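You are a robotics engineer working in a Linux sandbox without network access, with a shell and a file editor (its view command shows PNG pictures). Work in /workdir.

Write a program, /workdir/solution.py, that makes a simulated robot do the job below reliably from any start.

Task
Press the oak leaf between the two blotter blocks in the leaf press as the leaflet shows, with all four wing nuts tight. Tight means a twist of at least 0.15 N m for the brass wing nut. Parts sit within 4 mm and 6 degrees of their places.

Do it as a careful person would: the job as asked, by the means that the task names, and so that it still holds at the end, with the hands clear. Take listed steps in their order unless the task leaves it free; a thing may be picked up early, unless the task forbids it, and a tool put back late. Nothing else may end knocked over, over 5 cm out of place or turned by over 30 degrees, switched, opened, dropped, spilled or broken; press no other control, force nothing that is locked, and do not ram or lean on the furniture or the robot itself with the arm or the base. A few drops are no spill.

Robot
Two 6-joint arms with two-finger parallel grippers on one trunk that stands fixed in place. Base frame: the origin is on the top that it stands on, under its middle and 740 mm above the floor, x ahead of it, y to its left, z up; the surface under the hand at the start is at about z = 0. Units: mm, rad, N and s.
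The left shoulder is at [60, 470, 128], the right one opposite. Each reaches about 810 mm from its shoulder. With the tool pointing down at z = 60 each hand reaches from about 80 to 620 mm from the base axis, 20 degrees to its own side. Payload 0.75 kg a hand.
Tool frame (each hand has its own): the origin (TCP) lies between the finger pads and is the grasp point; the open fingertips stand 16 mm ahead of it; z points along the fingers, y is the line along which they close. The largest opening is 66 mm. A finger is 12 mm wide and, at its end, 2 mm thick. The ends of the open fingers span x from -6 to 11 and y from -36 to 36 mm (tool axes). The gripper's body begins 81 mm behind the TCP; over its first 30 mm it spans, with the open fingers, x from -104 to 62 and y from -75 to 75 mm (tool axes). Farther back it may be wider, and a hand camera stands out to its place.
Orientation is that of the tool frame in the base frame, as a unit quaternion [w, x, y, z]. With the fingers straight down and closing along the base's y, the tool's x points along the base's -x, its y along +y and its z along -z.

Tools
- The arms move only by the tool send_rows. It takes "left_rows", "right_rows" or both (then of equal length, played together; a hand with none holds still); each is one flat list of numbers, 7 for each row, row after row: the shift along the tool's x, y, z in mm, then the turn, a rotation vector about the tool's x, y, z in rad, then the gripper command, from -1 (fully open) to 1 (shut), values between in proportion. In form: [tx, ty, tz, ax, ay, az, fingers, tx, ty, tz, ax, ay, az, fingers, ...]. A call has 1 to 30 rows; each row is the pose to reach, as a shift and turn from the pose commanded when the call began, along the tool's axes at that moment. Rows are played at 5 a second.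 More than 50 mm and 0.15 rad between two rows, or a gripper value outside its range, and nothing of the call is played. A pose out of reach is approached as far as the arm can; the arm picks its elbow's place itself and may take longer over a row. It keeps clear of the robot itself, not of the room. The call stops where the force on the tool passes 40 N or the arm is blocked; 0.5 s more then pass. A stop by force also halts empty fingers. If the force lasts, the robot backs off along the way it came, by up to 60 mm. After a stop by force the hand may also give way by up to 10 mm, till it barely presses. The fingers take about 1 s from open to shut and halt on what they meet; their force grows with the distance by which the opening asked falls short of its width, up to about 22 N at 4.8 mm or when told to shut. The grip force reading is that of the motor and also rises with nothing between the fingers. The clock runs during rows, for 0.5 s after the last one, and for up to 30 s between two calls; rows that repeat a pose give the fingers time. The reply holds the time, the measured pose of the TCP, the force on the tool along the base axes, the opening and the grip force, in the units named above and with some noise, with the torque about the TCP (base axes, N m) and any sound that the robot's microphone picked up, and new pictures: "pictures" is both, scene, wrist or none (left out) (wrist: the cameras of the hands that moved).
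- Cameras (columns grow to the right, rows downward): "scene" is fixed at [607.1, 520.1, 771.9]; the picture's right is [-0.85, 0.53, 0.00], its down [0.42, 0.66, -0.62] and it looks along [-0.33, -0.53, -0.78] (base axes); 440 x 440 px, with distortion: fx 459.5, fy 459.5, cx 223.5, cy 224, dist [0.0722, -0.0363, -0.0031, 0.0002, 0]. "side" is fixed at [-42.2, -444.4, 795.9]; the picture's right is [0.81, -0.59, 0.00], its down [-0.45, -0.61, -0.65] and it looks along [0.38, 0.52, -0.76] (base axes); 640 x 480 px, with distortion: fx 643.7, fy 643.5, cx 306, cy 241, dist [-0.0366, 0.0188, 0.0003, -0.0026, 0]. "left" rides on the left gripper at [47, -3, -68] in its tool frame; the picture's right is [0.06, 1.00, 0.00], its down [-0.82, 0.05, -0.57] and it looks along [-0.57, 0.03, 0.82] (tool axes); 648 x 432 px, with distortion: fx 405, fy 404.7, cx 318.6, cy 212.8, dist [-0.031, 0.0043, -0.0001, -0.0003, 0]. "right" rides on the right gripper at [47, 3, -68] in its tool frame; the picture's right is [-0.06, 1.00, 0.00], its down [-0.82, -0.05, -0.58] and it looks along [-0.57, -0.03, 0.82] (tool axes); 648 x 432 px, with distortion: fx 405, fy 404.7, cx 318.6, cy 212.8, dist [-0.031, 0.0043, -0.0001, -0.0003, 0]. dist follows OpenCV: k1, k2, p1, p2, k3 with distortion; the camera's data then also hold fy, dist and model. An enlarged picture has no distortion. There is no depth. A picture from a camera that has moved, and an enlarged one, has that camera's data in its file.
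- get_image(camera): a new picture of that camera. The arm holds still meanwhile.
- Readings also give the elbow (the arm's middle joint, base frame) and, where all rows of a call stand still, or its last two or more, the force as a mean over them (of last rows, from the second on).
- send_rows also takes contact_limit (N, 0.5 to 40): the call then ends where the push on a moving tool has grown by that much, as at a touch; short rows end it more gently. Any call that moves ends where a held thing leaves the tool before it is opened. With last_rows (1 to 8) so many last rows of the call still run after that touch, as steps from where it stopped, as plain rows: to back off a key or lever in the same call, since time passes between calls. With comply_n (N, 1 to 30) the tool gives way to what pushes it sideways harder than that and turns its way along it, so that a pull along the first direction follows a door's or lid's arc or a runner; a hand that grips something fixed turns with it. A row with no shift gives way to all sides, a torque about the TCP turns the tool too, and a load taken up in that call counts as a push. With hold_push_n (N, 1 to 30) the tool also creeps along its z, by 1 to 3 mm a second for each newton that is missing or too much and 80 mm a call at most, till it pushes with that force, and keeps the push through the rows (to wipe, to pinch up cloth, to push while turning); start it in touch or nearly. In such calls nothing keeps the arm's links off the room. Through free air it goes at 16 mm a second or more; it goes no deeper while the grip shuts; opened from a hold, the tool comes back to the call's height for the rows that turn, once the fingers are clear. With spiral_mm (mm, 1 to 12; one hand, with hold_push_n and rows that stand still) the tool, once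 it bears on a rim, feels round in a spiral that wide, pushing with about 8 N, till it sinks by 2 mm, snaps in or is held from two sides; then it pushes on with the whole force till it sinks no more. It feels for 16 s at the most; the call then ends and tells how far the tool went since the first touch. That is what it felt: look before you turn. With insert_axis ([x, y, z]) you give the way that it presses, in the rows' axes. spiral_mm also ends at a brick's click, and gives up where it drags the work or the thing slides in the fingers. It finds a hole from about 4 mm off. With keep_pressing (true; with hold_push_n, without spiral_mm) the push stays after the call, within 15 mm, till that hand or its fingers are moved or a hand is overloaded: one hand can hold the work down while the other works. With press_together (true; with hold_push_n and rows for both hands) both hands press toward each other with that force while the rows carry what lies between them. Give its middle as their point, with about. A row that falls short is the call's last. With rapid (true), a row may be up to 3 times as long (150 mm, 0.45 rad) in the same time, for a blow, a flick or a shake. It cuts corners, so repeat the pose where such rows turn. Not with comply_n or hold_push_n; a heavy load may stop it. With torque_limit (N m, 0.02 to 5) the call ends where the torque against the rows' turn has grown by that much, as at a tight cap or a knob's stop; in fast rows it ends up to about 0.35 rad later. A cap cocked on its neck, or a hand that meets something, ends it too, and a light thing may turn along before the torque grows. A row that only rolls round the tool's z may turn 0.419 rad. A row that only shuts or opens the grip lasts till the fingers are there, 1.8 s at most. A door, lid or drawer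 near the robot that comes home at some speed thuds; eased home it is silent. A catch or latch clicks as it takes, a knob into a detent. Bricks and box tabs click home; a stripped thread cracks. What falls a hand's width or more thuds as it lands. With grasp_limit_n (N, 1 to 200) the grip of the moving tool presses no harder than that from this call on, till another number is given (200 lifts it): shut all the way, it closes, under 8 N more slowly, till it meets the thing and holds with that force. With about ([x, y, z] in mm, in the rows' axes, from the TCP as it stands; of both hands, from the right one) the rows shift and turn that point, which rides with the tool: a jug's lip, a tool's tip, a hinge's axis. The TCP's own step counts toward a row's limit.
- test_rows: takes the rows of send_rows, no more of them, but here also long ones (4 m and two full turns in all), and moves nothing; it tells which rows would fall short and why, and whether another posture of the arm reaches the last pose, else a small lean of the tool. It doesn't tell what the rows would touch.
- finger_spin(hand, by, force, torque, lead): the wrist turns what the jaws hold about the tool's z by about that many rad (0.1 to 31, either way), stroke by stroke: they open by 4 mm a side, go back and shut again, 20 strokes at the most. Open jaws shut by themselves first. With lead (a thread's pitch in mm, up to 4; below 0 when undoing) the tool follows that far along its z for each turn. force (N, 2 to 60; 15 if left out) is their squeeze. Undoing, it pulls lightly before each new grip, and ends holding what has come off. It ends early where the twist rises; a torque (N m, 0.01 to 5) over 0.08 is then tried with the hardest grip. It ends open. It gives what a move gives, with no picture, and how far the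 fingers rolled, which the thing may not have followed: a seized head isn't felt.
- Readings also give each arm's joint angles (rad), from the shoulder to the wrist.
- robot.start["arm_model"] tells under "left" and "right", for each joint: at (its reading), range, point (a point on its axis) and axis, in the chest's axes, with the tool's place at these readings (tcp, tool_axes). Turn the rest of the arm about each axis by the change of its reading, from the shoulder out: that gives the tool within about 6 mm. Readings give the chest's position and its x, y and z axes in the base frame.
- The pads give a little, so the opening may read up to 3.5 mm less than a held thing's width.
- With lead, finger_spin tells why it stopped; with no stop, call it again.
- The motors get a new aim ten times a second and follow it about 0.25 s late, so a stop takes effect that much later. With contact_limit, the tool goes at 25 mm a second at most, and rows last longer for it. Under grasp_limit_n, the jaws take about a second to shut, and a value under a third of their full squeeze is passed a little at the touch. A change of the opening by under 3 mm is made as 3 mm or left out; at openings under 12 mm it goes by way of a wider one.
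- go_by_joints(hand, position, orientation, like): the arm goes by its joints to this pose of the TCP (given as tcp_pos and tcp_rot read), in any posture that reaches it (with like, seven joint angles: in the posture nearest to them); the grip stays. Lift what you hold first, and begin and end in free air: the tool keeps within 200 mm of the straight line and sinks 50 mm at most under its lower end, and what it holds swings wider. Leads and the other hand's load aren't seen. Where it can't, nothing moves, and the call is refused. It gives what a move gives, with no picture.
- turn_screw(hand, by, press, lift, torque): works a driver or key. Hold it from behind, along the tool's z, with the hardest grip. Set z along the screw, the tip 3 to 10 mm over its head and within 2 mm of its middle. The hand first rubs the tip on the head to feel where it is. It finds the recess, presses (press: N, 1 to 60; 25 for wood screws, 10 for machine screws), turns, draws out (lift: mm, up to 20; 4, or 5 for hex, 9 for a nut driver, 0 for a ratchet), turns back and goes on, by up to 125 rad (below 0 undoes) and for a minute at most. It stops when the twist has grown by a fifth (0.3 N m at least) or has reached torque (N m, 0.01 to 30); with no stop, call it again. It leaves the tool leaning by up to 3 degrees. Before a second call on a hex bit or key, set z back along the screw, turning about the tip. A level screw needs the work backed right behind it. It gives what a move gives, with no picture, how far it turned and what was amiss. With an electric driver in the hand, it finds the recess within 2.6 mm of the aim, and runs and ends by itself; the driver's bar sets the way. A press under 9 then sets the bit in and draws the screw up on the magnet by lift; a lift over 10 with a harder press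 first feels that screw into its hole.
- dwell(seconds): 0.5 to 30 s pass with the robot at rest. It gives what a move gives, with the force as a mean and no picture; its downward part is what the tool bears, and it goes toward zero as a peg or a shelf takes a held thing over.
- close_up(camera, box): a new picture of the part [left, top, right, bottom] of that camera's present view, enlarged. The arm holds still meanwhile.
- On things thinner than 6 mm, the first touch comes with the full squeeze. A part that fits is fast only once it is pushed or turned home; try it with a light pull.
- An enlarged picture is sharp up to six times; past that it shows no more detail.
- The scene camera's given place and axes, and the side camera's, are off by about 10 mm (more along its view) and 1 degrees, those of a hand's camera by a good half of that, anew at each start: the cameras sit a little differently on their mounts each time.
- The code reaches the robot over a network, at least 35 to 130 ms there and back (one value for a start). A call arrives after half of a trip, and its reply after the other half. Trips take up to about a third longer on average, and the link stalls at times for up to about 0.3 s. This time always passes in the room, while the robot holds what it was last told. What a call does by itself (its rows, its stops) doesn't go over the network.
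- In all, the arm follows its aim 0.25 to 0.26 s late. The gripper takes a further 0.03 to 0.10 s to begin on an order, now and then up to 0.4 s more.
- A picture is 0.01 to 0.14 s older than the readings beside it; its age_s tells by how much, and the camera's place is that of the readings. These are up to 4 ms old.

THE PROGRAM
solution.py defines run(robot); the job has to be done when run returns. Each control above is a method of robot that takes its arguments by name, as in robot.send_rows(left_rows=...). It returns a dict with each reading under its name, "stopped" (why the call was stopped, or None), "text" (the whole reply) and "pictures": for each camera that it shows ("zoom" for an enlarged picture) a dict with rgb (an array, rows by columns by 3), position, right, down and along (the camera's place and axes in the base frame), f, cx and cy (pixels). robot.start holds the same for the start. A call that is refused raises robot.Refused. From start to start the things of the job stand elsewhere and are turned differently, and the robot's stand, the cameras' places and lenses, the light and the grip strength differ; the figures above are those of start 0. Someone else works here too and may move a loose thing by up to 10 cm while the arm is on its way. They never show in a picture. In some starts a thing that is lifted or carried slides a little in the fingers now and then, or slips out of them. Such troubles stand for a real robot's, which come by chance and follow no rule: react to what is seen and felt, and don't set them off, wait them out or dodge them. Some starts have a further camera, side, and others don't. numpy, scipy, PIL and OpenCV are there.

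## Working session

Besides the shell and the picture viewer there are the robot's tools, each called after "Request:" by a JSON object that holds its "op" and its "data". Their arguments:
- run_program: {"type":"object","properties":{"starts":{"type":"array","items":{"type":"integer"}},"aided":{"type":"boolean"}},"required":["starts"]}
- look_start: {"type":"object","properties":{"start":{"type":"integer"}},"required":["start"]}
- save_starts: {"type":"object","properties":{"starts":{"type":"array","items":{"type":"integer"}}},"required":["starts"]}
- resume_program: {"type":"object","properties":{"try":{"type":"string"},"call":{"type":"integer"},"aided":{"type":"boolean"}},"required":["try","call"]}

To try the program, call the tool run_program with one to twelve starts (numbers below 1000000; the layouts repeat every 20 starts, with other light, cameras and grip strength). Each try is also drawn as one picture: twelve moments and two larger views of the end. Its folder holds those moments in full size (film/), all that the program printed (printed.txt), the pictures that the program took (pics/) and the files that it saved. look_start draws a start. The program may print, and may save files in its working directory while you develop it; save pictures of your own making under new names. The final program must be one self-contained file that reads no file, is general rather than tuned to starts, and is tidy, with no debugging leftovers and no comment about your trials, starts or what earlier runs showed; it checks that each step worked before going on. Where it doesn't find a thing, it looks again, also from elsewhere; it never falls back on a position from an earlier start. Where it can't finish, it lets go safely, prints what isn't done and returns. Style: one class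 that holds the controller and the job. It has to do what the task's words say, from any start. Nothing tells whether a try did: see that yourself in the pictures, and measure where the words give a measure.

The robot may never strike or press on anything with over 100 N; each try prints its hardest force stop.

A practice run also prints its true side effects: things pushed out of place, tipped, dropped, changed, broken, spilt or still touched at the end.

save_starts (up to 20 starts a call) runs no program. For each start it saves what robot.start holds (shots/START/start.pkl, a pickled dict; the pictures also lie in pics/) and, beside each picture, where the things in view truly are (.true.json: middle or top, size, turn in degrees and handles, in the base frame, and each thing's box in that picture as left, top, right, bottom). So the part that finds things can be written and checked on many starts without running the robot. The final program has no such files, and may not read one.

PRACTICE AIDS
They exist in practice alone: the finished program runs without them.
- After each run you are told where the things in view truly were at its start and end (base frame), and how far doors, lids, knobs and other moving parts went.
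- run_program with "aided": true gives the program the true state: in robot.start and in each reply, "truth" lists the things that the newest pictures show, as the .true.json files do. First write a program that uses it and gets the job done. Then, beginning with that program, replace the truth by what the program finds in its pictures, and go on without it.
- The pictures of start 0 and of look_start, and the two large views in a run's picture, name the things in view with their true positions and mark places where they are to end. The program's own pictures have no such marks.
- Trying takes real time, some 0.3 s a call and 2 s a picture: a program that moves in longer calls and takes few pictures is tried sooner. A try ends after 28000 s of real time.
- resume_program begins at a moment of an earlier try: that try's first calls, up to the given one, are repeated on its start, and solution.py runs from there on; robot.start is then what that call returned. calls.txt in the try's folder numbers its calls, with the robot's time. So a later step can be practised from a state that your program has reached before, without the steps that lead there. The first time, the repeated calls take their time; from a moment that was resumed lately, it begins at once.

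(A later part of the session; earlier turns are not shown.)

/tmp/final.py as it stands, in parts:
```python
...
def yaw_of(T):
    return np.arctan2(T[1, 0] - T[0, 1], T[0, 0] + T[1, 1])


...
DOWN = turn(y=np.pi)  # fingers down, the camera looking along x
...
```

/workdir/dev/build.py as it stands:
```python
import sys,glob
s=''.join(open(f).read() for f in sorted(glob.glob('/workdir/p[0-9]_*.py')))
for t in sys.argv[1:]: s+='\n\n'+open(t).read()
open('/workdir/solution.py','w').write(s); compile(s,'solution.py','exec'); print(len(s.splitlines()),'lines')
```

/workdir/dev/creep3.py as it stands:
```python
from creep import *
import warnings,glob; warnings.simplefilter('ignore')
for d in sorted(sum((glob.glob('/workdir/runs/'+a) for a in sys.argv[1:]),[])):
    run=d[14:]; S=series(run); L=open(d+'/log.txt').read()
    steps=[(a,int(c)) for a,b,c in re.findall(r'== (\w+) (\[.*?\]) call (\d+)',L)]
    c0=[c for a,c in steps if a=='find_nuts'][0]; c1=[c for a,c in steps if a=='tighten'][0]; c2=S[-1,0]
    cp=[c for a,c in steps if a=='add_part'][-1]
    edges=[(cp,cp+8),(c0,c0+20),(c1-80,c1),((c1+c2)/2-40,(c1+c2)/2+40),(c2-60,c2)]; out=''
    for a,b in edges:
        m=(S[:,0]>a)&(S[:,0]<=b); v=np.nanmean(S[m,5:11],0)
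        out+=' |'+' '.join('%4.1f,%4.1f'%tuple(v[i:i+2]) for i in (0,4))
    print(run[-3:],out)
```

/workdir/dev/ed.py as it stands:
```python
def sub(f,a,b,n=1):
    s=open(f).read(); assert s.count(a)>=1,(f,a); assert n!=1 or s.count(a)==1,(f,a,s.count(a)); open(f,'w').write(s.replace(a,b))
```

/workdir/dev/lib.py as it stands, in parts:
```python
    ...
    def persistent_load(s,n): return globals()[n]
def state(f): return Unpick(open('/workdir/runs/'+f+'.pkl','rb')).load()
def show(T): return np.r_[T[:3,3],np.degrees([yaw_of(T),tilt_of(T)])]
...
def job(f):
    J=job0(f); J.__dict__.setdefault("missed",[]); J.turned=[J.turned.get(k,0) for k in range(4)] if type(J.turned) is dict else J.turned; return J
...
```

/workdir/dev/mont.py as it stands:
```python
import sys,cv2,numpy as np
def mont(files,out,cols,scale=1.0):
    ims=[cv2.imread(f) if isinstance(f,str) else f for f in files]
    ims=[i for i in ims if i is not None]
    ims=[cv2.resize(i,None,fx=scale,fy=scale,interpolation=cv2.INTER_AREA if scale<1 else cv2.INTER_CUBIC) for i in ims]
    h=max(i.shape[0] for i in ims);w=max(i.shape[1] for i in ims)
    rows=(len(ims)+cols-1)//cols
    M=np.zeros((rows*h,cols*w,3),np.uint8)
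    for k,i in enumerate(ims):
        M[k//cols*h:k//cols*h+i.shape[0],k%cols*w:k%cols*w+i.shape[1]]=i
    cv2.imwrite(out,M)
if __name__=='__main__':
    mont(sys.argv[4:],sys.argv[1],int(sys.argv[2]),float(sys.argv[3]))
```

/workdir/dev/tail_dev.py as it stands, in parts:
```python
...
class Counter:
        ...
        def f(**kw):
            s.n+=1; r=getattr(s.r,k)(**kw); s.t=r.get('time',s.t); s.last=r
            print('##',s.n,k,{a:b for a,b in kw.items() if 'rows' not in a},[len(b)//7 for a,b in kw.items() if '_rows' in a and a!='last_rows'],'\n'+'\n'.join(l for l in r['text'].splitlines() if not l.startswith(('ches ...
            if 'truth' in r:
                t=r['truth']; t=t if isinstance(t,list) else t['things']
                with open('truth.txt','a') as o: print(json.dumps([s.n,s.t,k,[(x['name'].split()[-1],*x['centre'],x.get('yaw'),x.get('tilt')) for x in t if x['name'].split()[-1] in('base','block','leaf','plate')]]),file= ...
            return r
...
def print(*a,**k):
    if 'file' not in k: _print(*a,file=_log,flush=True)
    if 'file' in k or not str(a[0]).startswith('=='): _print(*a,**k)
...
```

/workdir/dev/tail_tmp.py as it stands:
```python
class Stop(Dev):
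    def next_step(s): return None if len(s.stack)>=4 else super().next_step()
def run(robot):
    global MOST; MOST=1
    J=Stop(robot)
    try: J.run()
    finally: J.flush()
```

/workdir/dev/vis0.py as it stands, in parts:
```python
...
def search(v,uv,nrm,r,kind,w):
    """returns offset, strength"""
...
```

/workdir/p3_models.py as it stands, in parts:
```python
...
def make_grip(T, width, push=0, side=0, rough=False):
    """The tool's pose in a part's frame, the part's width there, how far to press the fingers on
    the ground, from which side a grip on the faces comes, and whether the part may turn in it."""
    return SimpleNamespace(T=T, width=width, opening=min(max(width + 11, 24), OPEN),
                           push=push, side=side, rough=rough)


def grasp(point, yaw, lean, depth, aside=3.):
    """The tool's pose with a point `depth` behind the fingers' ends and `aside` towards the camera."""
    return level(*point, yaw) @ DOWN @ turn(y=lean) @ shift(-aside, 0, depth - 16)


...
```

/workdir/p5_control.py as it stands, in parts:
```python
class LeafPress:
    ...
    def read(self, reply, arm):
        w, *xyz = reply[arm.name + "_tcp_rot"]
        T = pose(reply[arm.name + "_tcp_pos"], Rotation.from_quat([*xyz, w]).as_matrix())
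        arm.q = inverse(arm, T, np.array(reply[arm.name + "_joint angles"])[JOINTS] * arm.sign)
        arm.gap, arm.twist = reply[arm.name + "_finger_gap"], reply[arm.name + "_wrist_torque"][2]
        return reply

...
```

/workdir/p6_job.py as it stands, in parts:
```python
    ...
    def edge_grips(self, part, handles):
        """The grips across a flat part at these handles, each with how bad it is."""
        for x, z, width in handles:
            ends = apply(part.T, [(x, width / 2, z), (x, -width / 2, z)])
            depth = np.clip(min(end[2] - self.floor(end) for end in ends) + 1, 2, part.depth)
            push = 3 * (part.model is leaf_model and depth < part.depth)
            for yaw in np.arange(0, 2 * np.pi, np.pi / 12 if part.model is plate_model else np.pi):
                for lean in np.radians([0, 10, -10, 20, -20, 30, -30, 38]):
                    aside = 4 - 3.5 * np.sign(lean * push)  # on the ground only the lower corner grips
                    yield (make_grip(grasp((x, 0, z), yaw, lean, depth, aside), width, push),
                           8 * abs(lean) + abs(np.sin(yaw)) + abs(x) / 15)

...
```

```bash
cd /workdir && ls runs/078_start263/v1[3-9]?.jpg; python3 dev/mont.py dev/m1.png 2 1 $(ls runs/078_start263/v1[3-9]?.jpg | sed -n 3,8p)
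```

```text
runs/078_start263/v134.jpg
runs/078_start263/v137.jpg
runs/078_start263/v139.jpg
runs/078_start263/v141.jpg
runs/078_start263/v143.jpg
runs/078_start263/v145.jpg
runs/078_start263/v154.jpg
runs/078_start263/v168.jpg
runs/078_start263/v198.jpg
```

View /workdir/dev/m1.png

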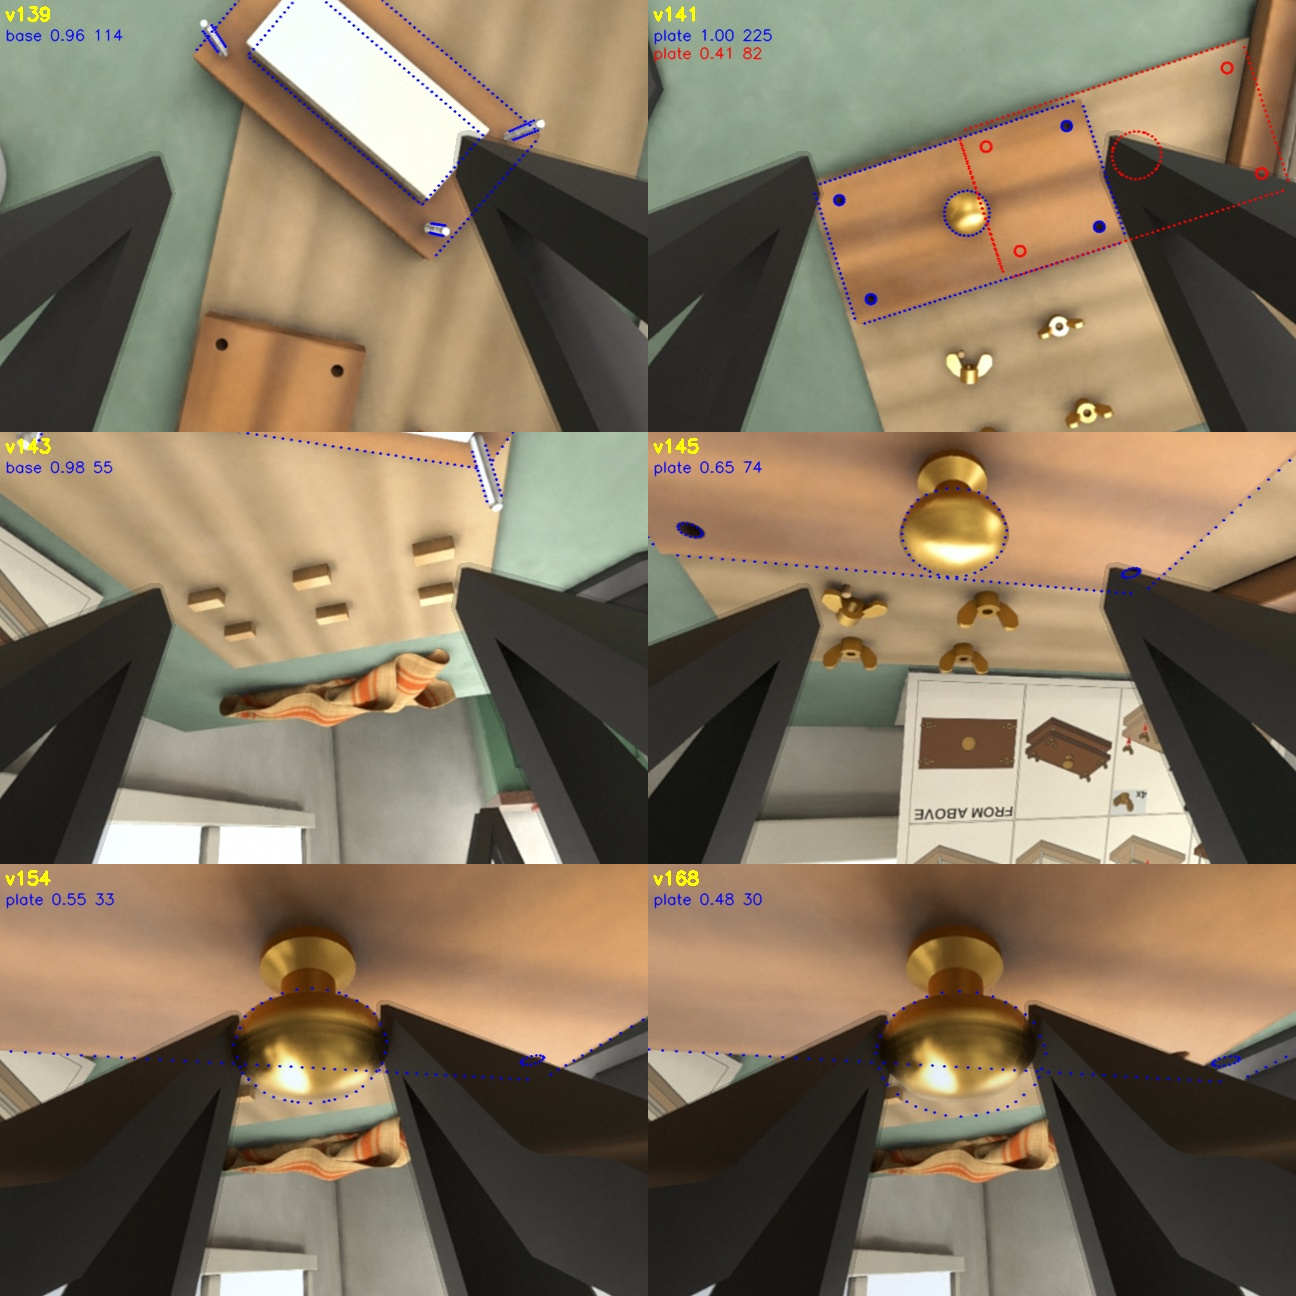

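```bash
cd /workdir && cat > dev/pg.py <<'E'
import sys,re; sys.path.insert(0,'/workdir/dev')
from lib import *
rows=[]
for d in sorted(sum((glob.glob('/workdir/runs/'+a) for a in sys.argv[1:]),[])):
    L=open(d+'/log.txt').read()
    m=re.search(r'== (find_nuts) \[\] call (\d+)',L)
    cs=sorted(int(f.split('/c')[-1][:-4]) for f in glob.glob(d+'/c*.pkl'))
    if not cs: continue
    J=job(d[14:]+'/c%d'%(int(m[2]) if m else cs[-1])); p=J.parts[3]
    if not hasattr(p,'grip'): continue
    cam=p.grip.T@J.right.camera
    seg=L[L.index("add_part ['top plate']"):]; seg=seg.split('== find_nuts')[0]
    rows.append((int(d.split('start')[1])%20,d[14:],'pitch %.0f yaw %.0f'%(np.degrees(np.arcsin(-cam[2,2])),np.degrees(yaw_of(p.grip.T@DOWN))),re.findall(r'held top plate (\S+)',seg),'in',[x.split()[2] for x in re.findall(r' in \[(.*?)\]',seg)],'felt'*seg.count('felt'),re.findall('Trying again: (.{30})',seg)))
for r in sorted(rows): print(*r)
E
python3 dev/pg.py '07[258]_*'
```

```text
0 072_start160 pitch 54 yaw 0 ['0.76'] in ['12.46']  []
0 072_start180 pitch 55 yaw 0 ['0.81'] in ['9.13']  []
0 075_start200 pitch 55 yaw 0 ['0.85'] in ['13.72']  []
1 075_start201 pitch 35 yaw -45 ['0.72'] in ['10.55']  []
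1 078_start261 pitch 34 yaw -45 ['0.75'] in ['10.32']  []
2 075_start202 pitch 35 yaw -90 ['0.65'] in ['10.63']  []
2 078_start262 pitch 35 yaw -90 ['0.66', '0.7'] in ['23.51', '13.27']  []
3 075_start203 pitch 25 yaw -75 ['0.5', '0.4', '0.6'] in ['18.03', '24.75', '23.26'] felt ['the top plate does not lie fla']
3 078_start263 pitch 24 yaw -75 ['0.55', '0.48', '0.48', '0.64'] in ['23.48', '28.43', '25.7', '24.58'] felt ['the top plate did not go over ', 'the upper blotter does not sit', 'the left arm was stopped: stop', 'the left arm was stopped: stop']
3 078_start283 pitch 24 yaw -75 ['0.38', '0.5', '0.54', '0.55'] in ['26.16', '24.22', '23.52', '23.45'] feltfelt ['the top plate did not go over ', 'the upper blotter does not sit']
4 072_start144 pitch 45 yaw 0 ['0.82'] in ['8.22']  []
4 072_start164 pitch 45 yaw 0 ['0.76'] in ['10.38']  []
5 075_start205 pitch 34 yaw -30 ['0.77'] in ['11.99']  []
5 078_start265 pitch 34 yaw -30 ['0.8'] in ['12.1']  []
6 075_start206 pitch 55 yaw 0 ['0.84'] in ['13.35']  []
7 075_start207 pitch 55 yaw 0 ['0.88'] in ['14.98']  []
7 078_start267 pitch 54 yaw 0 ['0.84'] in ['12.6']  []
8 072_start148 pitch 44 yaw 30 ['0.8'] in ['12.96']  []
9 075_start209 pitch 34 yaw -15 ['0.78', '0.71'] in ['12.52']  ['the right arm was stopped: sto']
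9 078_start269 pitch 34 yaw -15 ['0.82'] in ['11.19']  []
10 075_start210 pitch 45 yaw -30 ['0.75'] in ['10.55']  []
10 078_start270 pitch 45 yaw -30 ['0.82'] in ['13.99']  []
12 072_start152 pitch 55 yaw 0 ['0.86'] in ['12.32']  []
12 078_start272 pitch 54 yaw 0 ['0.84'] in ['12.87']  []
13 075_start213 pitch 34 yaw -30 ['0.81'] in ['11.09']  []
13 078_start273 pitch 35 yaw -30 ['0.77'] in ['12.92']  []
14 072_start154 pitch 34 yaw 45 ['0.84'] in ['22.82'] felt []
14 072_start174 pitch 35 yaw 45 ['0.79'] in ['23.48'] felt []
15 072_start155 pitch 45 yaw -105 ['0.79', '0.79', '0.76', '0.78', '0.77', '0.73'] in ['20.65'] felt []
15 078_start275 pitch 45 yaw -105 ['0.77'] in ['11.67']  []
16 072_start156 pitch 45 yaw -105 ['0.83', '0.76'] in ['13.59']  ['the right arm was stopped: sto', 'the upper blotter does not sit', 'the leaf does not sit in its p']
16 075_start216 pitch 44 yaw -105 ['0.8'] in ['12.35']  []
16 078_start276 pitch 44 yaw -105 ['0.75'] in ['12.95']  ['the right arm was stopped: sto']
17 072_start157 pitch 44 yaw 0 ['0.79'] in ['2.93']  []
17 072_start177 pitch 44 yaw 0 ['0.81'] in ['11.61']  []
17 075_start217 pitch 44 yaw 0 ['0.82', '0.81'] in ['22.', '11.17']  ['the right arm was stopped: sto']
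```

```bash
cd /workdir && mkdir -p bak/079 && cp p*.py bak/079/ && python3 - <<'E'
import sys; sys.path.insert(0,'dev')
from ed import sub
sub('p6_job.py','''                    yield (make_grip(grasp((x, 0, z), yaw, lean, depth, aside), width, push),
                           8 * abs(lean) + abs(np.sin(yaw)) + abs(x) / 15)''','''                    grazing = lean < -.4  # the camera would see the part almost edge on
                    yield (make_grip(grasp((x, 0, z), yaw, lean, depth, aside), width, push),
                           8 * abs(lean) + 3 * grazing + abs(np.sin(yaw)) + abs(x) / 15)''')
E
sed -i 's/MOST=1/MOST=3/' dev/tail_tmp.py; python3 dev/build.py dev/tail_dev.py dev/tail_tmp.py
```

```text
1936 lines
```

Request:
{"op": "run_program", "data": {"starts": [263,283,203,243,154,174]}}

```text
start 263: the program ran to its end; ended at 396 s after 246 calls; force stops 0; side effects: none; picture: runs/079_start263/film.png
truly, at the start (base frame, mm): leaf press base middle [298.0, 115.0, 40.0], turned -29.0 degrees; blotter block middle [260.0, 320.0, 26.0], turned -90.0 degrees; blotter block middle [440.0, 320.0, 26.0], turned -90.0 degrees; orange oak leaf middle [350.0, 325.0, 22.0], turned -90.0 degrees; press top plate middle [280.0, -155.0, 43.0], turned -90.0 degrees; brass wing nut middle [385.0, -115.0, 20.0], turned -90.0 degrees; brass wing nut middle [455.0, -115.0, 20.0], turned -90.0 degrees; brass wing nut middle [395.0, -192.0, 16.0], turned -108.0 degrees; brass wing nut middle [455.0, -195.0, 20.0], turned -90.0 degrees; press parts board middle [355.0, 85.0, 11.0], turned -90.0 degrees; leaf press leaflet middle [619.0, 58.0, 133.0], turned -91.0 degrees
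truly, at the end (base frame, mm): leaf press base middle [298.0, 115.0, 40.0], turned -29.0 degrees; blotter block middle [298.0, 115.0, 33.0], turned -29.0 degrees; blotter block middle [298.0, 116.0, 44.0], turned -29.0 degrees; orange oak leaf middle [295.0, 117.0, 39.0], turned -29.0 degrees; press top plate middle [297.0, 114.0, 72.0], turned 152.0 degrees; brass wing nut middle [385.0, -115.0, 20.0], turned -90.0 degrees; brass wing nut middle [455.0, -115.0, 20.0], turned -90.0 degrees; brass wing nut middle [395.0, -192.0, 16.0], turned -108.0 degrees; brass wing nut middle [455.0, -195.0, 20.0], turned -90.0 degrees; striped runner middle [391.0, 579.0, 15.0], its own corners [[391.0, 555.0, 1.0], [244.0, 628.0, 25.0], [261.0, 497.0, 1.0], [548.0, 547.0, 1.0]], 25% lying open; press parts board middle [355.0, 85.0, 11.0], turned -90.0 degrees
Trying again: the left arm was stopped: stopped in row 8 (left hand): the held thing left the tool; the commanded pose is now the measured one
Not done: 4 wing nuts are not tight

start 283: the program ran to its end; ended at 335 s after 189 calls; force stops 0; side effects: none; picture: runs/079_start283/film.png
truly, at the start (base frame, mm): leaf press base middle [298.0, 115.0, 40.0], turned -29.0 degrees; blotter block middle [260.0, 320.0, 26.0], turned -90.0 degrees; blotter block middle [440.0, 320.0, 26.0], turned -90.0 degrees; orange oak leaf middle [350.0, 325.0, 22.0], turned -90.0 degrees; press top plate middle [280.0, -155.0, 43.0], turned -90.0 degrees; brass wing nut middle [385.0, -115.0, 20.0], turned -90.0 degrees; brass wing nut middle [455.0, -115.0, 20.0], turned -90.0 degrees; brass wing nut middle [395.0, -191.0, 16.0], turned -108.0 degrees; brass wing nut middle [455.0, -195.0, 20.0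], turned -90.0 degrees; press parts board middle [355.0, 85.0, 11.0], turned -90.0 degrees; leaf press leaflet middle [619.0, 59.0, 133.0], turned -91.0 degrees; striped runner middle [391.0, 580.0, 15.0], its own corners [[391.0, 555.0, 1.0], [244.0, 628.0, 25.0], [261.0, 497.0, 1.0], [548.0, 548.0, 1.0]], 25% lying open
truly, at the end (base frame, mm): leaf press base middle [298.0, 115.0, 40.0], turned -29.0 degrees; blotter block middle [297.0, 116.0, 33.0], turned -29.0 degrees; blotter block middle [298.0, 116.0, 44.0], turned -29.0 degrees; orange oak leaf middle [294.0, 117.0, 39.0], turned -29.0 degrees; press top plate middle [298.0, 115.0, 72.0], turned 152.0 degrees; brass wing nut middle [385.0, -115.0, 20.0], turned -90.0 degrees; brass wing nut middle [455.0, -115.0, 20.0], turned -90.0 degrees; brass wing nut middle [395.0, -191.0, 16.0], turned -108.0 degrees; brass wing nut middle [455.0, -195.0, 20.0], turned -90.0 degrees; striped runner middle [391.0, 580.0, 15.0], its own corners [[391.0, 555.0, 1.0], [244.0, 628.0, 25.0], [261.0, 497.0, 1.0], [548.0, 548.0, 1.0]], 25% lying open; press parts board middle [355.0, 85.0, 11.0], turned -90.0 degrees
Not done: 4 wing nuts are not tight

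start 203: the program ran to its end; ended at 423 s after 249 calls; force stops 0; side effects: none; picture: runs/079_start203/film.png
truly, at the start (base frame, mm): leaf press base middle [298.0, 115.0, 40.0], turned -29.0 degrees; blotter block middle [260.0, 320.0, 26.0], turned -90.0 degrees; blotter block middle [440.0, 320.0, 26.0], turned -90.0 degrees; orange oak leaf middle [350.0, 325.0, 22.0], turned -90.0 degrees; press top plate middle [280.0, -155.0, 43.0], turned -90.0 degrees; brass wing nut middle [385.0, -115.0, 20.0], turned -90.0 degrees; brass wing nut middle [455.0, -115.0, 20.0], turned -90.0 degrees; brass wing nut middle [395.0, -192.0, 16.0], turned -108.0 degrees; brass wing nut middle [455.0, -195.0, 20.0], turned -90.0 degrees; press parts board middle [355.0, 85.0, 11.0], turned -90.0 degrees; leaf press leaflet middle [619.0, 58.0, 133.0], turned -91.0 degrees
truly, at the end (base frame, mm): leaf press base middle [298.0, 115.0, 40.0], turned -29.0 degrees; blotter block middle [299.0, 115.0, 33.0], turned -29.0 degrees; blotter block middle [298.0, 115.0, 44.0], turned -28.0 degrees; orange oak leaf middle [294.0, 117.0, 39.0], turned -28.0 degrees; press top plate middle [298.0, 114.0, 72.0], turned 152.0 degrees; brass wing nut middle [385.0, -115.0, 20.0], turned -90.0 degrees; brass wing nut middle [455.0, -115.0, 20.0], turned -90.0 degrees; brass wing nut middle [395.0, -192.0, 16.0], turned -108.0 degrees; brass wing nut middle [455.0, -195.0, 20.0], turned -90.0 degrees; striped runner middle [391.0, 579.0, 15.0], its own corners [[391.0, 555.0, 1.0], [244.0, 628.0, 25.0], [261.0, 497.0, 1.0], [548.0, 547.0, 1.0]], 25% lying open; press parts board middle [355.0, 85.0, 11.0], turned -90.0 degrees
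Trying again: the leaf does not sit in its place
Not done: 4 wing nuts are not tight

start 243: the program ran to its end; ended at 340 s after 172 calls; force stops 0; side effects: none; picture: runs/079_start243/film.png
truly, at the start (base frame, mm): leaf press base middle [298.0, 115.0, 40.0], turned -29.0 degrees; blotter block middle [260.0, 320.0, 26.0], turned -90.0 degrees; blotter block middle [440.0, 320.0, 26.0], turned -90.0 degrees; orange oak leaf middle [350.0, 325.0, 22.0], turned -90.0 degrees; press top plate middle [280.0, -155.0, 43.0], turned -90.0 degrees; brass wing nut middle [385.0, -115.0, 20.0], turned -90.0 degrees; brass wing nut middle [455.0, -115.0, 20.0], turned -90.0 degrees; brass wing nut middle [395.0, -192.0, 16.0], turned -108.0 degrees; brass wing nut middle [455.0, -195.0, 20.0], turned -90.0 degrees; press parts board middle [355.0, 85.0, 11.0], turned -90.0 degrees; leaf press leaflet middle [619.0, 58.0, 133.0], turned -91.0 degrees
truly, at the end (base frame, mm): leaf press base middle [298.0, 115.0, 40.0], turned -29.0 degrees; blotter block middle [298.0, 115.0, 33.0], turned -29.0 degrees; blotter block middle [298.0, 115.0, 44.0], turned -29.0 degrees; orange oak leaf middle [294.0, 118.0, 39.0], turned -29.0 degrees; press top plate middle [299.0, 114.0, 72.0], turned 151.0 degrees; brass wing nut middle [385.0, -115.0, 20.0], turned -90.0 degrees; brass wing nut middle [455.0, -115.0, 20.0], turned -90.0 degrees; brass wing nut middle [395.0, -192.0, 16.0], turned -108.0 degrees; brass wing nut middle [455.0, -195.0, 20.0], turned -90.0 degrees; striped runner middle [391.0, 579.0, 15.0], its own corners [[391.0, 555.0, 1.0], [244.0, 628.0, 25.0], [261.0, 497.0, 1.0], [548.0, 547.0, 1.0]], 25% lying open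; press parts board middle [355.0, 85.0, 11.0], turned -90.0 degrees
Not done: 4 wing nuts are not tight

start 154: the program ran to its end; ended at 375 s after 199 calls; force stops 0; side effects: none; picture: runs/079_start154/film.png
truly, at the start (base frame, mm): leaf press base middle [295.0, 74.0, 40.0], turned 14.0 degrees; blotter block middle [263.0, 282.0, 26.0], turned -90.0 degrees; blotter block middle [443.0, 282.0, 26.0], turned -90.0 degrees; orange oak leaf middle [353.0, 287.0, 22.0], turned -90.0 degrees; press top plate middle [284.0, -193.0, 43.0], turned -90.0 degrees; brass wing nut middle [388.0, -153.0, 20.0], turned -90.0 degrees; brass wing nut middle [458.0, -153.0, 20.0], turned -90.0 degrees; brass wing nut middle [381.0, -222.0, 16.0], turned -79.0 degrees; brass wing nut middle [444.0, -220.0, 16.0], turned -172.0 degrees; press parts board middle [358.0, 47.0, 11.0], turned -90.0 degrees; leaf press leaflet middle [623.0, 29.0, 133.0], turned -91.0 degrees
truly, at the end (base frame, mm): leaf press base middle [295.0, 74.0, 40.0], turned 14.0 degrees; blotter block middle [294.0, 74.0, 33.0], turned 14.0 degrees; blotter block middle [294.0, 74.0, 44.0], turned 14.0 degrees; orange oak leaf middle [291.0, 73.0, 39.0], turned 13.0 degrees; press top plate middle [296.0, 75.0, 72.0], turned -166.0 degrees; brass wing nut middle [388.0, -153.0, 20.0], turned -90.0 degrees; brass wing nut middle [458.0, -153.0, 20.0], turned -90.0 degrees; brass wing nut middle [381.0, -222.0, 16.0], turned -79.0 degrees; brass wing nut middle [444.0, -220.0, 16.0], turned -172.0 degrees; striped runner middle [391.0, 529.0, 15.0], its own corners [[391.0, 505.0, 1.0], [244.0, 578.0, 25.0], [261.0, 447.0, 1.0], [548.0, 497.0, 1.0]], 25%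 lying open; press parts board middle [358.0, 47.0, 11.0], turned -90.0 degrees
Not done: 4 wing nuts are not tight

start 174: the program ran to its end; ended at 396 s after 220 calls; force stops 0; side effects: none; picture: runs/079_start174/film.png
truly, at the start (base frame, mm): leaf press base middle [295.0, 74.0, 40.0], turned 14.0 degrees; blotter block middle [263.0, 282.0, 26.0], turned -90.0 degrees; blotter block middle [443.0, 282.0, 26.0], turned -90.0 degrees; orange oak leaf middle [353.0, 287.0, 22.0], turned -90.0 degrees; press top plate middle [284.0, -193.0, 43.0], turned -90.0 degrees; brass wing nut middle [389.0, -153.0, 20.0], turned -90.0 degrees; brass wing nut middle [459.0, -153.0, 20.0], turned -90.0 degrees; brass wing nut middle [381.0, -222.0, 16.0], turned -79.0 degrees; brass wing nut middle [444.0, -219.0, 16.0], turned -172.0 degrees; press parts board middle [358.0, 47.0, 11.0], turned -90.0 degrees; leaf press leaflet middle [623.0, 29.0, 133.0], turned -91.0 degrees
truly, at the end (base frame, mm): leaf press base middle [295.0, 74.0, 40.0], turned 14.0 degrees; blotter block middle [295.0, 74.0, 33.0], turned 14.0 degrees; blotter block middle [295.0, 75.0, 44.0], turned 14.0 degrees; orange oak leaf middle [290.0, 73.0, 39.0], turned 14.0 degrees; press top plate middle [296.0, 73.0, 72.0], turned -166.0 degrees; brass wing nut middle [389.0, -153.0, 20.0], turned -90.0 degrees; brass wing nut middle [459.0, -153.0, 20.0], turned -90.0 degrees; brass wing nut middle [382.0, -222.0, 16.0], turned -79.0 degrees; brass wing nut middle [444.0, -219.0, 16.0], turned -172.0 degrees; striped runner middle [391.0, 530.0, 15.0], its own corners [[391.0, 505.0, 1.0], [244.0, 578.0, 25.0], [261.0, 447.0, 1.0], [548.0, 498.0,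 1.0]], 25% lying open; press parts board middle [358.0, 47.0, 11.0], turned -90.0 degrees
Trying again: the left arm was stopped: stopped in row 1 (left hand): the held thing left the tool; the commanded pose is now the measured one
Not done: 4 wing nuts are not tight
```

```bash
cd /workdir; python3 dev/pg.py '079_*'; for s in 263 283 203 243; do grep -A14 "add_part \['top plate" runs/079_start$s/log.txt | tail -13; done
```

```text
 find press 0.96 114 [304.73 112.84  28.26 150.82   0.  ]
  level ['1.00 225 0.015']
top plate [ 285.97 -156.89   33.64   89.32    0.  ]
 press 0.97 153 [ 0.87  0.23  0.22 -0.04]
 refit 0.71 112 [-0.01  1.79 -0.79 -0.42 -0.21  0.07]
 at [ 1.16 -0.34 -1.08]
 gap 31.2 31
 held top plate 0.69 [-0.28 -0.12  0.02  0.16 -0.38  0.11] 31.2
 hover [ 1.67  0.13 -3.09 -0.68  0.56 -0.59]
 sunk [-4.52 -0.46  7.36 -0.3  -0.42 -0.09]
 in [-0.18 -0.58 12.82 -0.21 -0.48 -0.06]
 seat [-0.38 -1.49  1.94 -0.48 -0.18  0.1 ]
 plate 0.77 [-1.4  -1.31  1.32  0.56 -0.23  0.38]
 find press 0.96 119 [307.22 112.79  28.51 150.8    0.  ]
  level []
  slanted ['0.83 418']
top plate [ 287.24 -154.94   32.45   89.55    0.  ]
 press 0.96 176 [ 1.84 -0.1   0.11  0.28]
 refit 0.68 88 [-1.35  1.94 -0.64 -0.91 -0.33  0.01]
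 at [ 0.23 -0.35 -0.68]
 gap 31.2 31
 held top plate 0.67 [-1.19  1.13  0.35 -1.99 -0.81  0.02] 31.2
 hover [ 2.59  0.12 -3.12 -0.13  0.01 -0.04]
 sunk [-3.84 -0.66  7.46  0.2  -1.02  0.18]
 in [-0.87  0.01 12.97 -1.05 -0.01 -0.04]
 seat [-0.65 -0.69  1.01 -0.38  0.02  0.25]
  level ['0.94 283 0.022']
top plate [ 285.67 -155.78   33.36   89.66    0.  ]
 press 0.98 141 [-1.07  0.48 -1.4  -0.2 ]
 refit 0.67 95 [-1.05  1.93 -0.73 -0.64 -0.19 -0.25]
 at [ 0.25  0.19 -1.53]
 gap 31.2 31
 held top plate 0.69 [-0.87  0.67 -0.04 -1.86 -0.74  0.1 ] 31.2
 hover [ 1.9  -0.1  -3.11 -0.08  0.51 -0.35]
 sunk [-4.05  0.66  7.67  0.04 -0.33 -0.1 ]
 in [ 0.4   0.78 12.8  -0.27 -0.18  0.1 ]
 seat [ 0.38  0.4   4.59 -0.28 -0.19  0.15]
 plate 0.75 [-0.22  0.81  0.17  0.9  -0.1   0.57]
Not done: 4 wing nuts are not tight
  level []
  slanted ['0.94 436']
top plate [ 285.53 -155.89   33.88   89.54    0.  ]
 press 0.95 172 [ 0.03 -0.26 -0.62 -0.03]
 refit 0.73 120 [-0.76  1.11 -0.27 -0.39 -0.31 -0.06]
 at [ 0.17 -0.13 -1.55]
 gap 31.3 31
 held top plate 0.77 [-1.13  0.94 -0.22 -1.54 -0.38  0.08] 31.3
 hover [ 2.23 -0.08 -3.98  0.23  0.23  0.26]
 sunk [-4.42  0.14  6.99  0.59 -0.86  0.5 ]
 in [ 0.15 -0.6  13.08 -1.12  0.24 -0.12]
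 seat [ 0.63 -0.42  2.33 -0.49 -0.05 -0.1 ]
 plate 0.81 [ 0.56 -0.92 -0.    0.62 -0.19  0.04]
```

```bash
cd /workdir && grep -v -E "^  (see|turn|twists|centre|nut\?)" runs/078_start267/log.txt | cut -c1-150 | head -150; ls runs/078_start267 | grep -v -E "^(v|c)[0-9]"
```

```text
== survey [] call 0 t 0 real 0 cpu 1
misfit 0.618520736128757 11 [266.89 -46.83  29.92 173.9    0.  ]
== take_stock [] call 32 t 81 real 110 cpu 19
  level ['0.88 114 0.091', '0.95 83 0.174']
  slanted ['0.76 204']
  level ['1.00 94 0.012']
lower blotter [398.87 226.08  30.87  88.26   0.  ]
  level ['0.94 151 0.019']
leaf [308.91 227.64  21.68 -91.74   0.  ]
  level ['0.97 84 0.171']
  slanted ['0.90 157']
  level ['1.00 94 0.012']
upper blotter [219.01 230.59  31.36  88.27   0.  ]
  level ['0.75 187 0.002']
  level ['0.96 214 0.010']
top plate [ 226.59 -245.99   33.32   88.22    0.  ]
== add_part ['lower blotter'] call 52 t 133 real 217 cpu 38
  level ['1.00 94 0.003', '0.83 83 0.052']
lower blotter [399.46 225.77  30.85  88.27   0.  ]
 refit 1.0 61 [ 0.95  0.2  -1.24 -0.13  0.3   0.11]
 at [ 0.43 -0.38 -0.28]
 gap 55.4 56
 held lower blotter 0.93 [-0.81  1.08 -0.2  -0.36  0.57  0.05] 55.4
 aside 1.0 30 [-2.16  1.6  -0.01]
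 held lower blotter 1.0 [ 0.16  0.03  0.06  0.06  0.02 -0.02] 55.4
 press 0.8 65 [ 1.8  -0.43 -1.32 -0.22]
 put [ 0.24 -0.15 -1.3   0.34 -0.15  0.06]
 press 0.93 112 [-0.84  0.18 -0.01  0.45]
 check 1.0 [ 1.4  -0.54  0.74 -0.38]
== add_part ['leaf'] call 82 t 178 real 278 cpu 40
  level ['0.92 148 0.009']
leaf [309.24 227.87  21.78 -91.67   0.  ]
 refit 0.87 88 [-1.44 -0.07  1.79  0.06  0.34 -0.01]
 at [ 0.35 -1.22 -1.45]
 gap 51.4 52
 held leaf 0.75 [-0.22 -1.09 -0.36  0.28  0.45 -0.55] 51.4
 aside 0.97 17 [-1.47  0.38 -0.25]
 held leaf 0.76 [-0.    0.05  0.15  0.04  0.3   0.04] 51.4
 press 0.94 83 [-1.9   0.4   0.31 -0.34]
 put [-0.14  0.25  0.71 -0.01 -0.    0.03]
 press 0.94 119 [0.19 0.35 0.27 0.07]
 check 0.97 [ 0.51 -0.46 -0.67 -0.27]
== add_part ['upper blotter'] call 122 t 226 real 356 cpu 42
  level ['1.00 94 0.012']
upper blotter [219.15 230.51  31.26  88.26   0.  ]
 refit 1.0 59 [ 0.72 -0.35 -1.28 -0.17  0.33  0.09]
 at [-0.29  0.21 -1.48]
 gap 55.4 56
 held upper blotter 0.93 [-0.23  0.11 -0.12 -0.1   0.39  0.08] 55.4
 aside 1.0 17 [ 0.67 -0.16  0.36]
 held upper blotter 0.98 [ 0.26  0.02  0.07 -0.07  0.12  0.02] 55.4
 press 0.91 65 [-0.35 -0.28 -0.34  0.01]
 put [-0.2  -0.39 -1.79 -0.08 -0.07 -0.15]
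 press 0.94 125 [ 0.45  0.11  0.03 -0.  ]
 check 1.0 [ 0.55 -0.31  0.94 -0.12]
== add_part ['top plate'] call 148 t 262 real 413 cpu 44
 find press 0.94 227 [266.83 -47.82  29.82 173.81   0.  ]
  level ['0.96 215 0.010']
top plate [ 226.58 -246.13   33.37   88.32    0.  ]
 press 0.9 115 [ 1.54 -0.47 -0.46  0.08]
 refit 0.82 121 [-0.2   0.85  0.42  0.01 -0.43  0.03]
 at [-0.37 -0.32 -0.97]
 gap 31.2 31
 held top plate 0.84 [ 0.24 -0.68 -0.87 -0.13 -0.39  0.04] 31.2
 hover [ 0.33  0.26 -8.09 -0.8  -0.02  0.1 ]
 sunk [ 0.33 -0.18  8.96  1.38  0.62  0.13]
 in [-0.74 -0.95 12.6  -1.37  0.63 -0.12]
 seat [ 0.52 -0.47  4.19 -0.35 -0.06  0.01]
 plate 0.72 [ 2.17 -1.33  0.34  1.61 -0.31 -0.14]
== find_nuts [] call 181 t 321 real 490 cpu 48
== add_nut [] call 183 t 323 real 498 cpu 51
nut [ 316.37 -203.3    13.03  -15.91  106.16]
 pick right False False [ 312.91 -211.69   23.04 -146.35  161.68] 35.8
  excess 5.1 -> 4.6
  excess 4.6 -> 4.5
  excess 4.5 -> 4.4
 at [ 1.53  0.96 -4.05]
 gap 35.3 35.8
 held wing nut 0.95 [ 0.69  0.99 -1.03 -1.39 -0.5   1.63] 35.2
 stand [ 307.95  -91.42   75.3  -111.25   10.  ] [319.37 -96.4   85.37 156.5  101.36] (array([ 0.59,  0.88,  1.21,  1.09,  1.94, -2.24]), np.float64(1
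 held wing nut 0.88 [-0.17 -0.87  0.43 -1.03 -0.22 -0.81] 35.2
 put [-0.32  0.8   0.62 -0.05  0.23 -0.07]
== add_nut [] call 209 t 375 real 580 cpu 56
nut [ 307.95  -91.42   74.   -111.25    0.  ]
 pick right True False [312.83 -92.81  86.13   0.   180.  ] 35.8
 at [-0.1  -0.51 -0.19]
 gap 35.0 35.8
 held wing nut 0.81 [-0.92 -0.67 -0.   -0.31  0.4   0.6 ] 35.0
 held wing nut 0.89 [ 0.27  0.96  1.53 -2.01  1.28 -0.81] 35.0
 press 0.46 80 [-1.21 -1.68 -0.   -0.72]
 held wing nut 0.79 [-0.02 -0.   -0.05  0.06  0.28 -0.01] 35.0
 press 0.5 95 [-0.94 -2.57 -0.    0.05]
 stud 2 0.95 [0.79 1.98 0.01]
 hover [ 0.01  0.1  -6.08  0.31  0.41 -0.06]
 sunk [ 0.15 -0.16  0.64  0.09 -0.11 -0.04]
 held wing nut 0.79 [-0.09 -0.36 -0.04 -3.17 -0.07  0.06] 35.0
 sits [-0.85 -0.17 -0.66] 6
 held wing nut 0.83 [ 0.1  -0.07 -0.31  5.19 -2.28  1.18] 35.0
 sits [-1.28  0.02 -2.97] 1
== run_down [2] call 238 t 413 real 638 cpu 59
== add_nut [] call 323 t 537 real 831 cpu 64
nut [ 395.94 -304.42   14.54   87.59   91.47]
 pick right False False [ 403.07 -304.65   26.55 -166.35  177.85] 35.8
 at [ 0.5   0.04 -0.35]
 gap 35.0 35.8
 held wing nut 0.87 [ 0.06  0.37 -0.29 -1.33  0.63  1.9 ] 35.0
 stand [ 307.34  -90.29   75.3  -111.25   10.  ] [316.29 -94.21  85.9  157.2  101.36] (array([ 0.6 ,  0.88,  1.21,  1.09,  1.94, -2.23]), np.float64(1
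 held wing nut 0.88 [-0.16 -0.95  0.41 -0.62 -0.1  -1.27] 35.0
 put [ 0.03 -0.12 -1.71 -0.13 -0.15  0.2 ]
== add_nut [] call 345 t 572 real 881 cpu 67
nut [ 307.34  -90.29   74.   -111.25    0.  ]
 pick right True False [313.18 -92.1   86.33   0.   180.  ] 35.8
 at [ 0.11 -0.34  0.59]
 gap 35.0 35.8
 held wing nut 0.85 [ 0.31 -1.16  1.98  1.44  0.03 -0.31] 35.0
 held wing nut 0.94 [ 0.03  0.22 -0.63 -0.26  0.54  0.34] 35.0
 press 0.78 26 [-1.03 -2.73 -0.   -0.09]
 held wing nut 0.93 [ 0.01 -0.01  0.03 -0.   -0.08 -0.02] 35.0
 press 0.65 32 [-0.35 -0.74  0.    0.16]
 stud 3 0.66 [-0.41 -0.52  0.05]
 hover [ 0.08 -0.22 -4.18  0.43  0.16 -0.21]
 sunk [ 0.45 -0.99 -0.49  0.42 -0.09 -0.3 ]
 held wing nut 0.81 [-0.01 -0.03  0.36  1.32  0.28  0.1 ] 35.2
 sits [-0.62  0.92  0.85] 3
 not rolled 35.2 0
 held wing nut 0.92 [  0.11   0.72  -0.94  -1.21  -2.82 -15.3 ] 34.0
 press 0.74 27 [ 2.22 -0.64 -0.    0.67]
 held wing nut 0.94 [-0.07  0.01  0.02 -0.15 -0.69 -0.78] 34.0
 press 0.34 17 [-0.09 -2.7   0.    0.28]
 stud 3 0.72 [ 0.55 -0.92  0.14]
 hover [ 0.07  0.02 -4.95  0.34  0.61 -0.02]
Trying again: the right arm was stopped: stopped in row 9 (right hand): the held thing left the tool; the commanded pose is now the measured one
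 find press 0.76 143 [265.93 -46.6   30.   174.48   0.  ]
== run_down [3] call 399 t 663 real 1012 cpu 73
  excess 2.7 -> 2.4
  excess 2.9 -> 2.2
== find_nuts [] call 494 t 801 real 1184 cpu 77
== add_nut [] call 499 t 809 real 1193 cpu 79
nut [ 330.11 -289.43   19.02   88.57    0.  ]
 pick right True False [ 330.36 -289.15   31.97    0.    180.  ] 35.8
 at [ 0.02  0.17 -0.14]
 gap 35.2 35.8
 held wing nut 0.92 [ 0.22  0.6   1.45 -1.22 -0.06 -0.2 ] 35.2
 held wing nut 0.95 [-0.03  0.33  0.36 -0.84  0.05 -0.06] 35.2
 press 0.76 41 [ 0.24 -0.34  0.   -0.07]
 held wing nut 0.93 [ 0.04  0.13  0.3  -0.34 -0.02  0.02] 35.2
 press 0.78 79 [-0.45  0.47  0.   -0.02]
 stud 1 0.86 [0.97 0.06 0.09]
 hover [ 0.06  0.02 -4.02  0.32  0.3   0.19]
 sunk [-0.27  0.01  1.63 -0.05 -0.14  0.09]
calls.txt
film
film.png
log.txt
pics
printed.txt
solution.py
texts.txt
```

```bash
cd /workdir && cat dev/creep.py dev/creep2.py; cd dev; python3 creep3.py '07[25]_*'; head -c 600 ../runs/075_start207/truth.txt
```

```text
import sys,json,re,numpy as np
def series(run):
    out=[]
    for l in open('/workdir/runs/%s/truth.txt'%run):
        n,t,k,th=json.loads(l); b=[x for x in th if x[0]=='base']
        if not b: continue
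        b=b[0]; a=np.radians(b[4]); R=np.array([[np.cos(a),np.sin(a)],[-np.sin(a),np.cos(a)]])
        if R[0,0]<0: R=-R
        row=np.full(8,np.nan)
        for x in th:
            p=np.array(x[1:3])
            if x[0]=='leaf': p=p+5.1*np.array([np.cos(np.radians(x[4])),np.sin(np.radians(x[4]))])
            d=R@(p-b[1:3])
            if np.hypot(*d)<15 and x[0]!='base' and 31<x[3]<75:
                i={'block':0 if x[3]<39 else 2,'leaf':1,'plate':3}[x[0]]; row[2*i:2*i+2]=d
        out.append([n,t,*b[1:3],b[4],*row])
    return np.array(out)
if __name__=='__main__':
  import warnings; warnings.simplefilter('ignore')
  for run in sys.argv[1:]:
    S=series(run); print(run,len(S))
    steps=re.findall(r'== (\w+) (\[.*?\]) call (\d+)',open('/workdir/runs/%s/log.txt'%run).read())
    for (name,arg,a),b in zip(steps,[int(s[2]) for s in steps[1:]]+[1e9]):
        m=(S[:,0]>int(a))&(S[:,0]<=b)
        if m.any(): print('%-10s%-5s%5s n%3d base %5.1f %5.1f %4.0f'%(name,arg[:5],a,np.isfinite(S[m,9]).sum(),*S[m][-1,2:5]),' | %4.1f %4.1f'*4%tuple(np.nanmean(S[m,5:],0)))
from creep import *
import warnings; warnings.simplefilter('ignore')
for run in sys.argv[1:]:
    S=series(run); L=open('/workdir/runs/%s/log.txt'%run).read()
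    steps=[(a,int(c)) for a,b,c in re.findall(r'== (\w+) (\[.*?\]) call (\d+)',L)]
    c0=[c for a,c in steps if a=='find_nuts'][0]; c1=[c for a,c in steps if a=='tighten'][0]; c2=S[-1,0]
    cp=[c for a,c in steps if a=='add_part'][-1]
    edges=[cp-3,cp+8,c0+3,(c0+c1)/2,c1+3,(c1+c2)/2,c2+1]; out=''
    for a,b in zip(edges,edges[1:]):
        m=(S[:,0]>a)&(S[:,0]<=b); v=np.nanmean(S[m,5:11],0)
        out+=' |'+' '.join('   .    ' if np.isnan(v[i]) else '%4.1f,%4.1f'%tuple(v[i:i+2]) for i in (2,4))
    print(run[-3:],out)
144  | 0.0, 0.0 -0.9, 0.4 | nan, nan -0.5, 1.3 | nan, nan  nan, nan | nan, nan  nan, nan | nan, nan  nan, nan
148  |-0.0,-1.0 -1.0, 0.0 | nan, nan -1.0, 1.0 | nan, nan  nan, nan | nan, nan  nan, nan | nan, nan  nan, nan
152  | 0.0, 0.0  1.0, 0.0 | nan, nan  1.0, 0.0 | nan, nan -0.9, 1.6 | nan, nan -0.1, 1.0 | nan, nan -0.8, 0.9
154  |-0.2,-1.0  0.0, 0.0 |-1.2,-0.7  0.2, 1.0 |-1.0, 0.2  1.4, 1.6 |-0.3, 0.1  2.1, 1.2 |-1.0, 0.2  1.5, 1.7
155  |-1.0,-0.2 -0.2, 1.0 |-0.2, 1.0 -0.6, 2.9 | nan, nan  nan, nan | nan, nan  nan, nan | nan, nan  nan, nan
156  | 0.2,-1.0  0.0, 0.0 | nan, nan -0.2, 1.0 | nan, nan  nan, nan | nan, nan  nan, nan | nan, nan  nan, nan
157  |-2.0, 0.2 -2.0, 0.2 | nan, nan -1.9, 1.2 | nan, nan  nan, nan | nan, nan  nan, nan | nan, nan  nan, nan
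160  |-1.0, 0.1 -1.0, 0.1 | nan, nan  0.0, 0.0 | nan, nan  nan, nan | nan, nan  nan, nan | nan, nan  nan, nan
164  |-0.9, 0.4 -0.9, 0.4 | nan, nan -0.9, 0.4 | nan, nan  nan, nan | nan, nan  nan, nan | nan, nan  nan, nan
174  |-1.2,-0.7 -0.2,-1.0 | nan, nan  1.0,-0.2 | nan, nan  nan, nan | nan, nan  nan, nan | nan, nan  nan, nan
177  |-1.0, 0.1 -1.1,-0.9 | nan, nan -1.0, 0.1 | nan, nan  nan, nan | nan, nan  nan, nan | nan, nan  nan, nan
180  |-1.0, 0.1 -1.7, 2.2 |-1.0, 0.1 -0.7, 2.1 | nan, nan  nan, nan | nan, nan  nan, nan | nan, nan  nan, nan
200  | 0.0, 0.0  0.0, 0.0 | 0.0, 0.0  0.0, 0.0 | 0.5,-0.1 -0.6,-0.9 |-0.1,-0.9 -1.1,-0.8 | 0.6,-0.1 -1.3,-0.9
201  |-1.4,-0.2 -0.8, 0.6 |-1.4,-0.2 -0.2, 1.4 |-2.1, 0.5 -2.9, 1.1 |-1.8, 0.2 -2.6, 0.8 |-2.0, 0.3 -2.4, 1.5
202  |-1.0,-0.1  0.1,-1.0 |-1.0,-0.1  0.0, 0.0 |-0.1, 0.7 -1.1, 0.6 |-1.1, 0.8 -1.1, 0.8 |-1.1, 0.9 -1.1, 0.9
203  | 0.0, 0.0  1.3, 1.8 | 0.0, 0.0  1.3, 1.8 | 0.6, 0.3  1.0, 2.8 | 0.2, 0.0  1.2, 1.9 | 0.0,-0.1  0.9, 2.5
205  | 0.0, 0.0 -1.0, 0.3 | 0.0, 0.0 -1.0, 0.3 |-0.4, 0.5 -0.1, 1.4 | 0.2, 0.9  0.5, 1.8 | 0.2, 0.7  0.5, 1.6
206  | 0.5, 0.9 -0.3, 1.4 | 0.5, 0.9 -0.3, 1.4 | 1.2,-1.9  0.3,-1.5 | 0.7,-0.8 -0.7,-1.2 | 0.4,-1.4 -1.2,-1.6
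207  |-1.9,-1.2 -1.0,-0.1 |-1.9,-0.6 -1.0,-0.1 |-1.0,-0.5 -1.0,-0.1 |-1.9,-0.7 -1.0,-0.1 |-2.0,-0.2 -1.3,-0.2
209  |-1.0, 0.0 -1.0, 1.0 |-1.0, 0.0 -1.0, 1.0 | 0.0, 1.0  0.0, 2.0 | 0.1,-0.6  0.2,-0.8 | 1.0, 0.0  1.0,-1.0
210  | 0.0, 0.0  0.0, 0.0 | 0.0, 0.0 -0.9, 0.5 | 0.5,-1.2 -0.9, 0.5 | 0.4,-1.3 -1.0,-0.6 | 0.2,-0.1 -0.7, 0.3
213  |-0.1,-1.0  0.0, 0.0 |-0.1,-1.0  0.0, 0.0 |-1.0, 0.1 -0.9, 1.1 |-0.7, 0.1 -0.0, 1.1 |-0.2, 0.2 -0.2, 1.0
216  |-1.8,-1.3  0.0, 0.0 |-1.8,-1.3  0.0, 0.0 |-1.7,-0.3 -1.4,-0.2 |-0.9,-1.0 -0.9,-0.6 |-0.9,-0.4 -1.0,-0.2
217  |-1.1,-0.9  0.0, 0.0 |-1.1,-0.9  0.1, 1.0 |-1.0, 0.1 -0.9, 1.1 |-1.0,-0.2 -0.9, 0.8 |-1.0,-0.2 -0.9, 1.1
[1, 0.9, "go_by_joints", [["base", 262.0, -49.0, 40.0, 174.0, 0], ["block", 216.0, 228.0, 26.0, -92.0, 0], ["block", 396.0, 223.0, 26.0, -92.0, 0], ["leaf", 306.0, 231.0, 22.0, -92.0, 0], ["plate", 222.0, -247.0, 43.0, -92.0, 0]]]
[2, 1.8, "send_rows", [["base", 262.0, -49.0, 40.0, 174.0, 0], ["block", 216.0, 228.0, 26.0, -92.0, 0], ["block", 396.0, 223.0, 26.0, -92.0, 0], ["leaf", 306.0, 231.0, 22.0, -92.0, 0], ["plate", 222.0, -247.0, 43.0, -92.0, 0]]]
[3, 1.8, "get_image", [["base", 262.0, -49.0, 40.0, 174.0, 0], ["block", 216.0, 228.0, 26.0, -92.0, 0], ["block", 396.0, 223.0, 26.0, -92.0, 
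```

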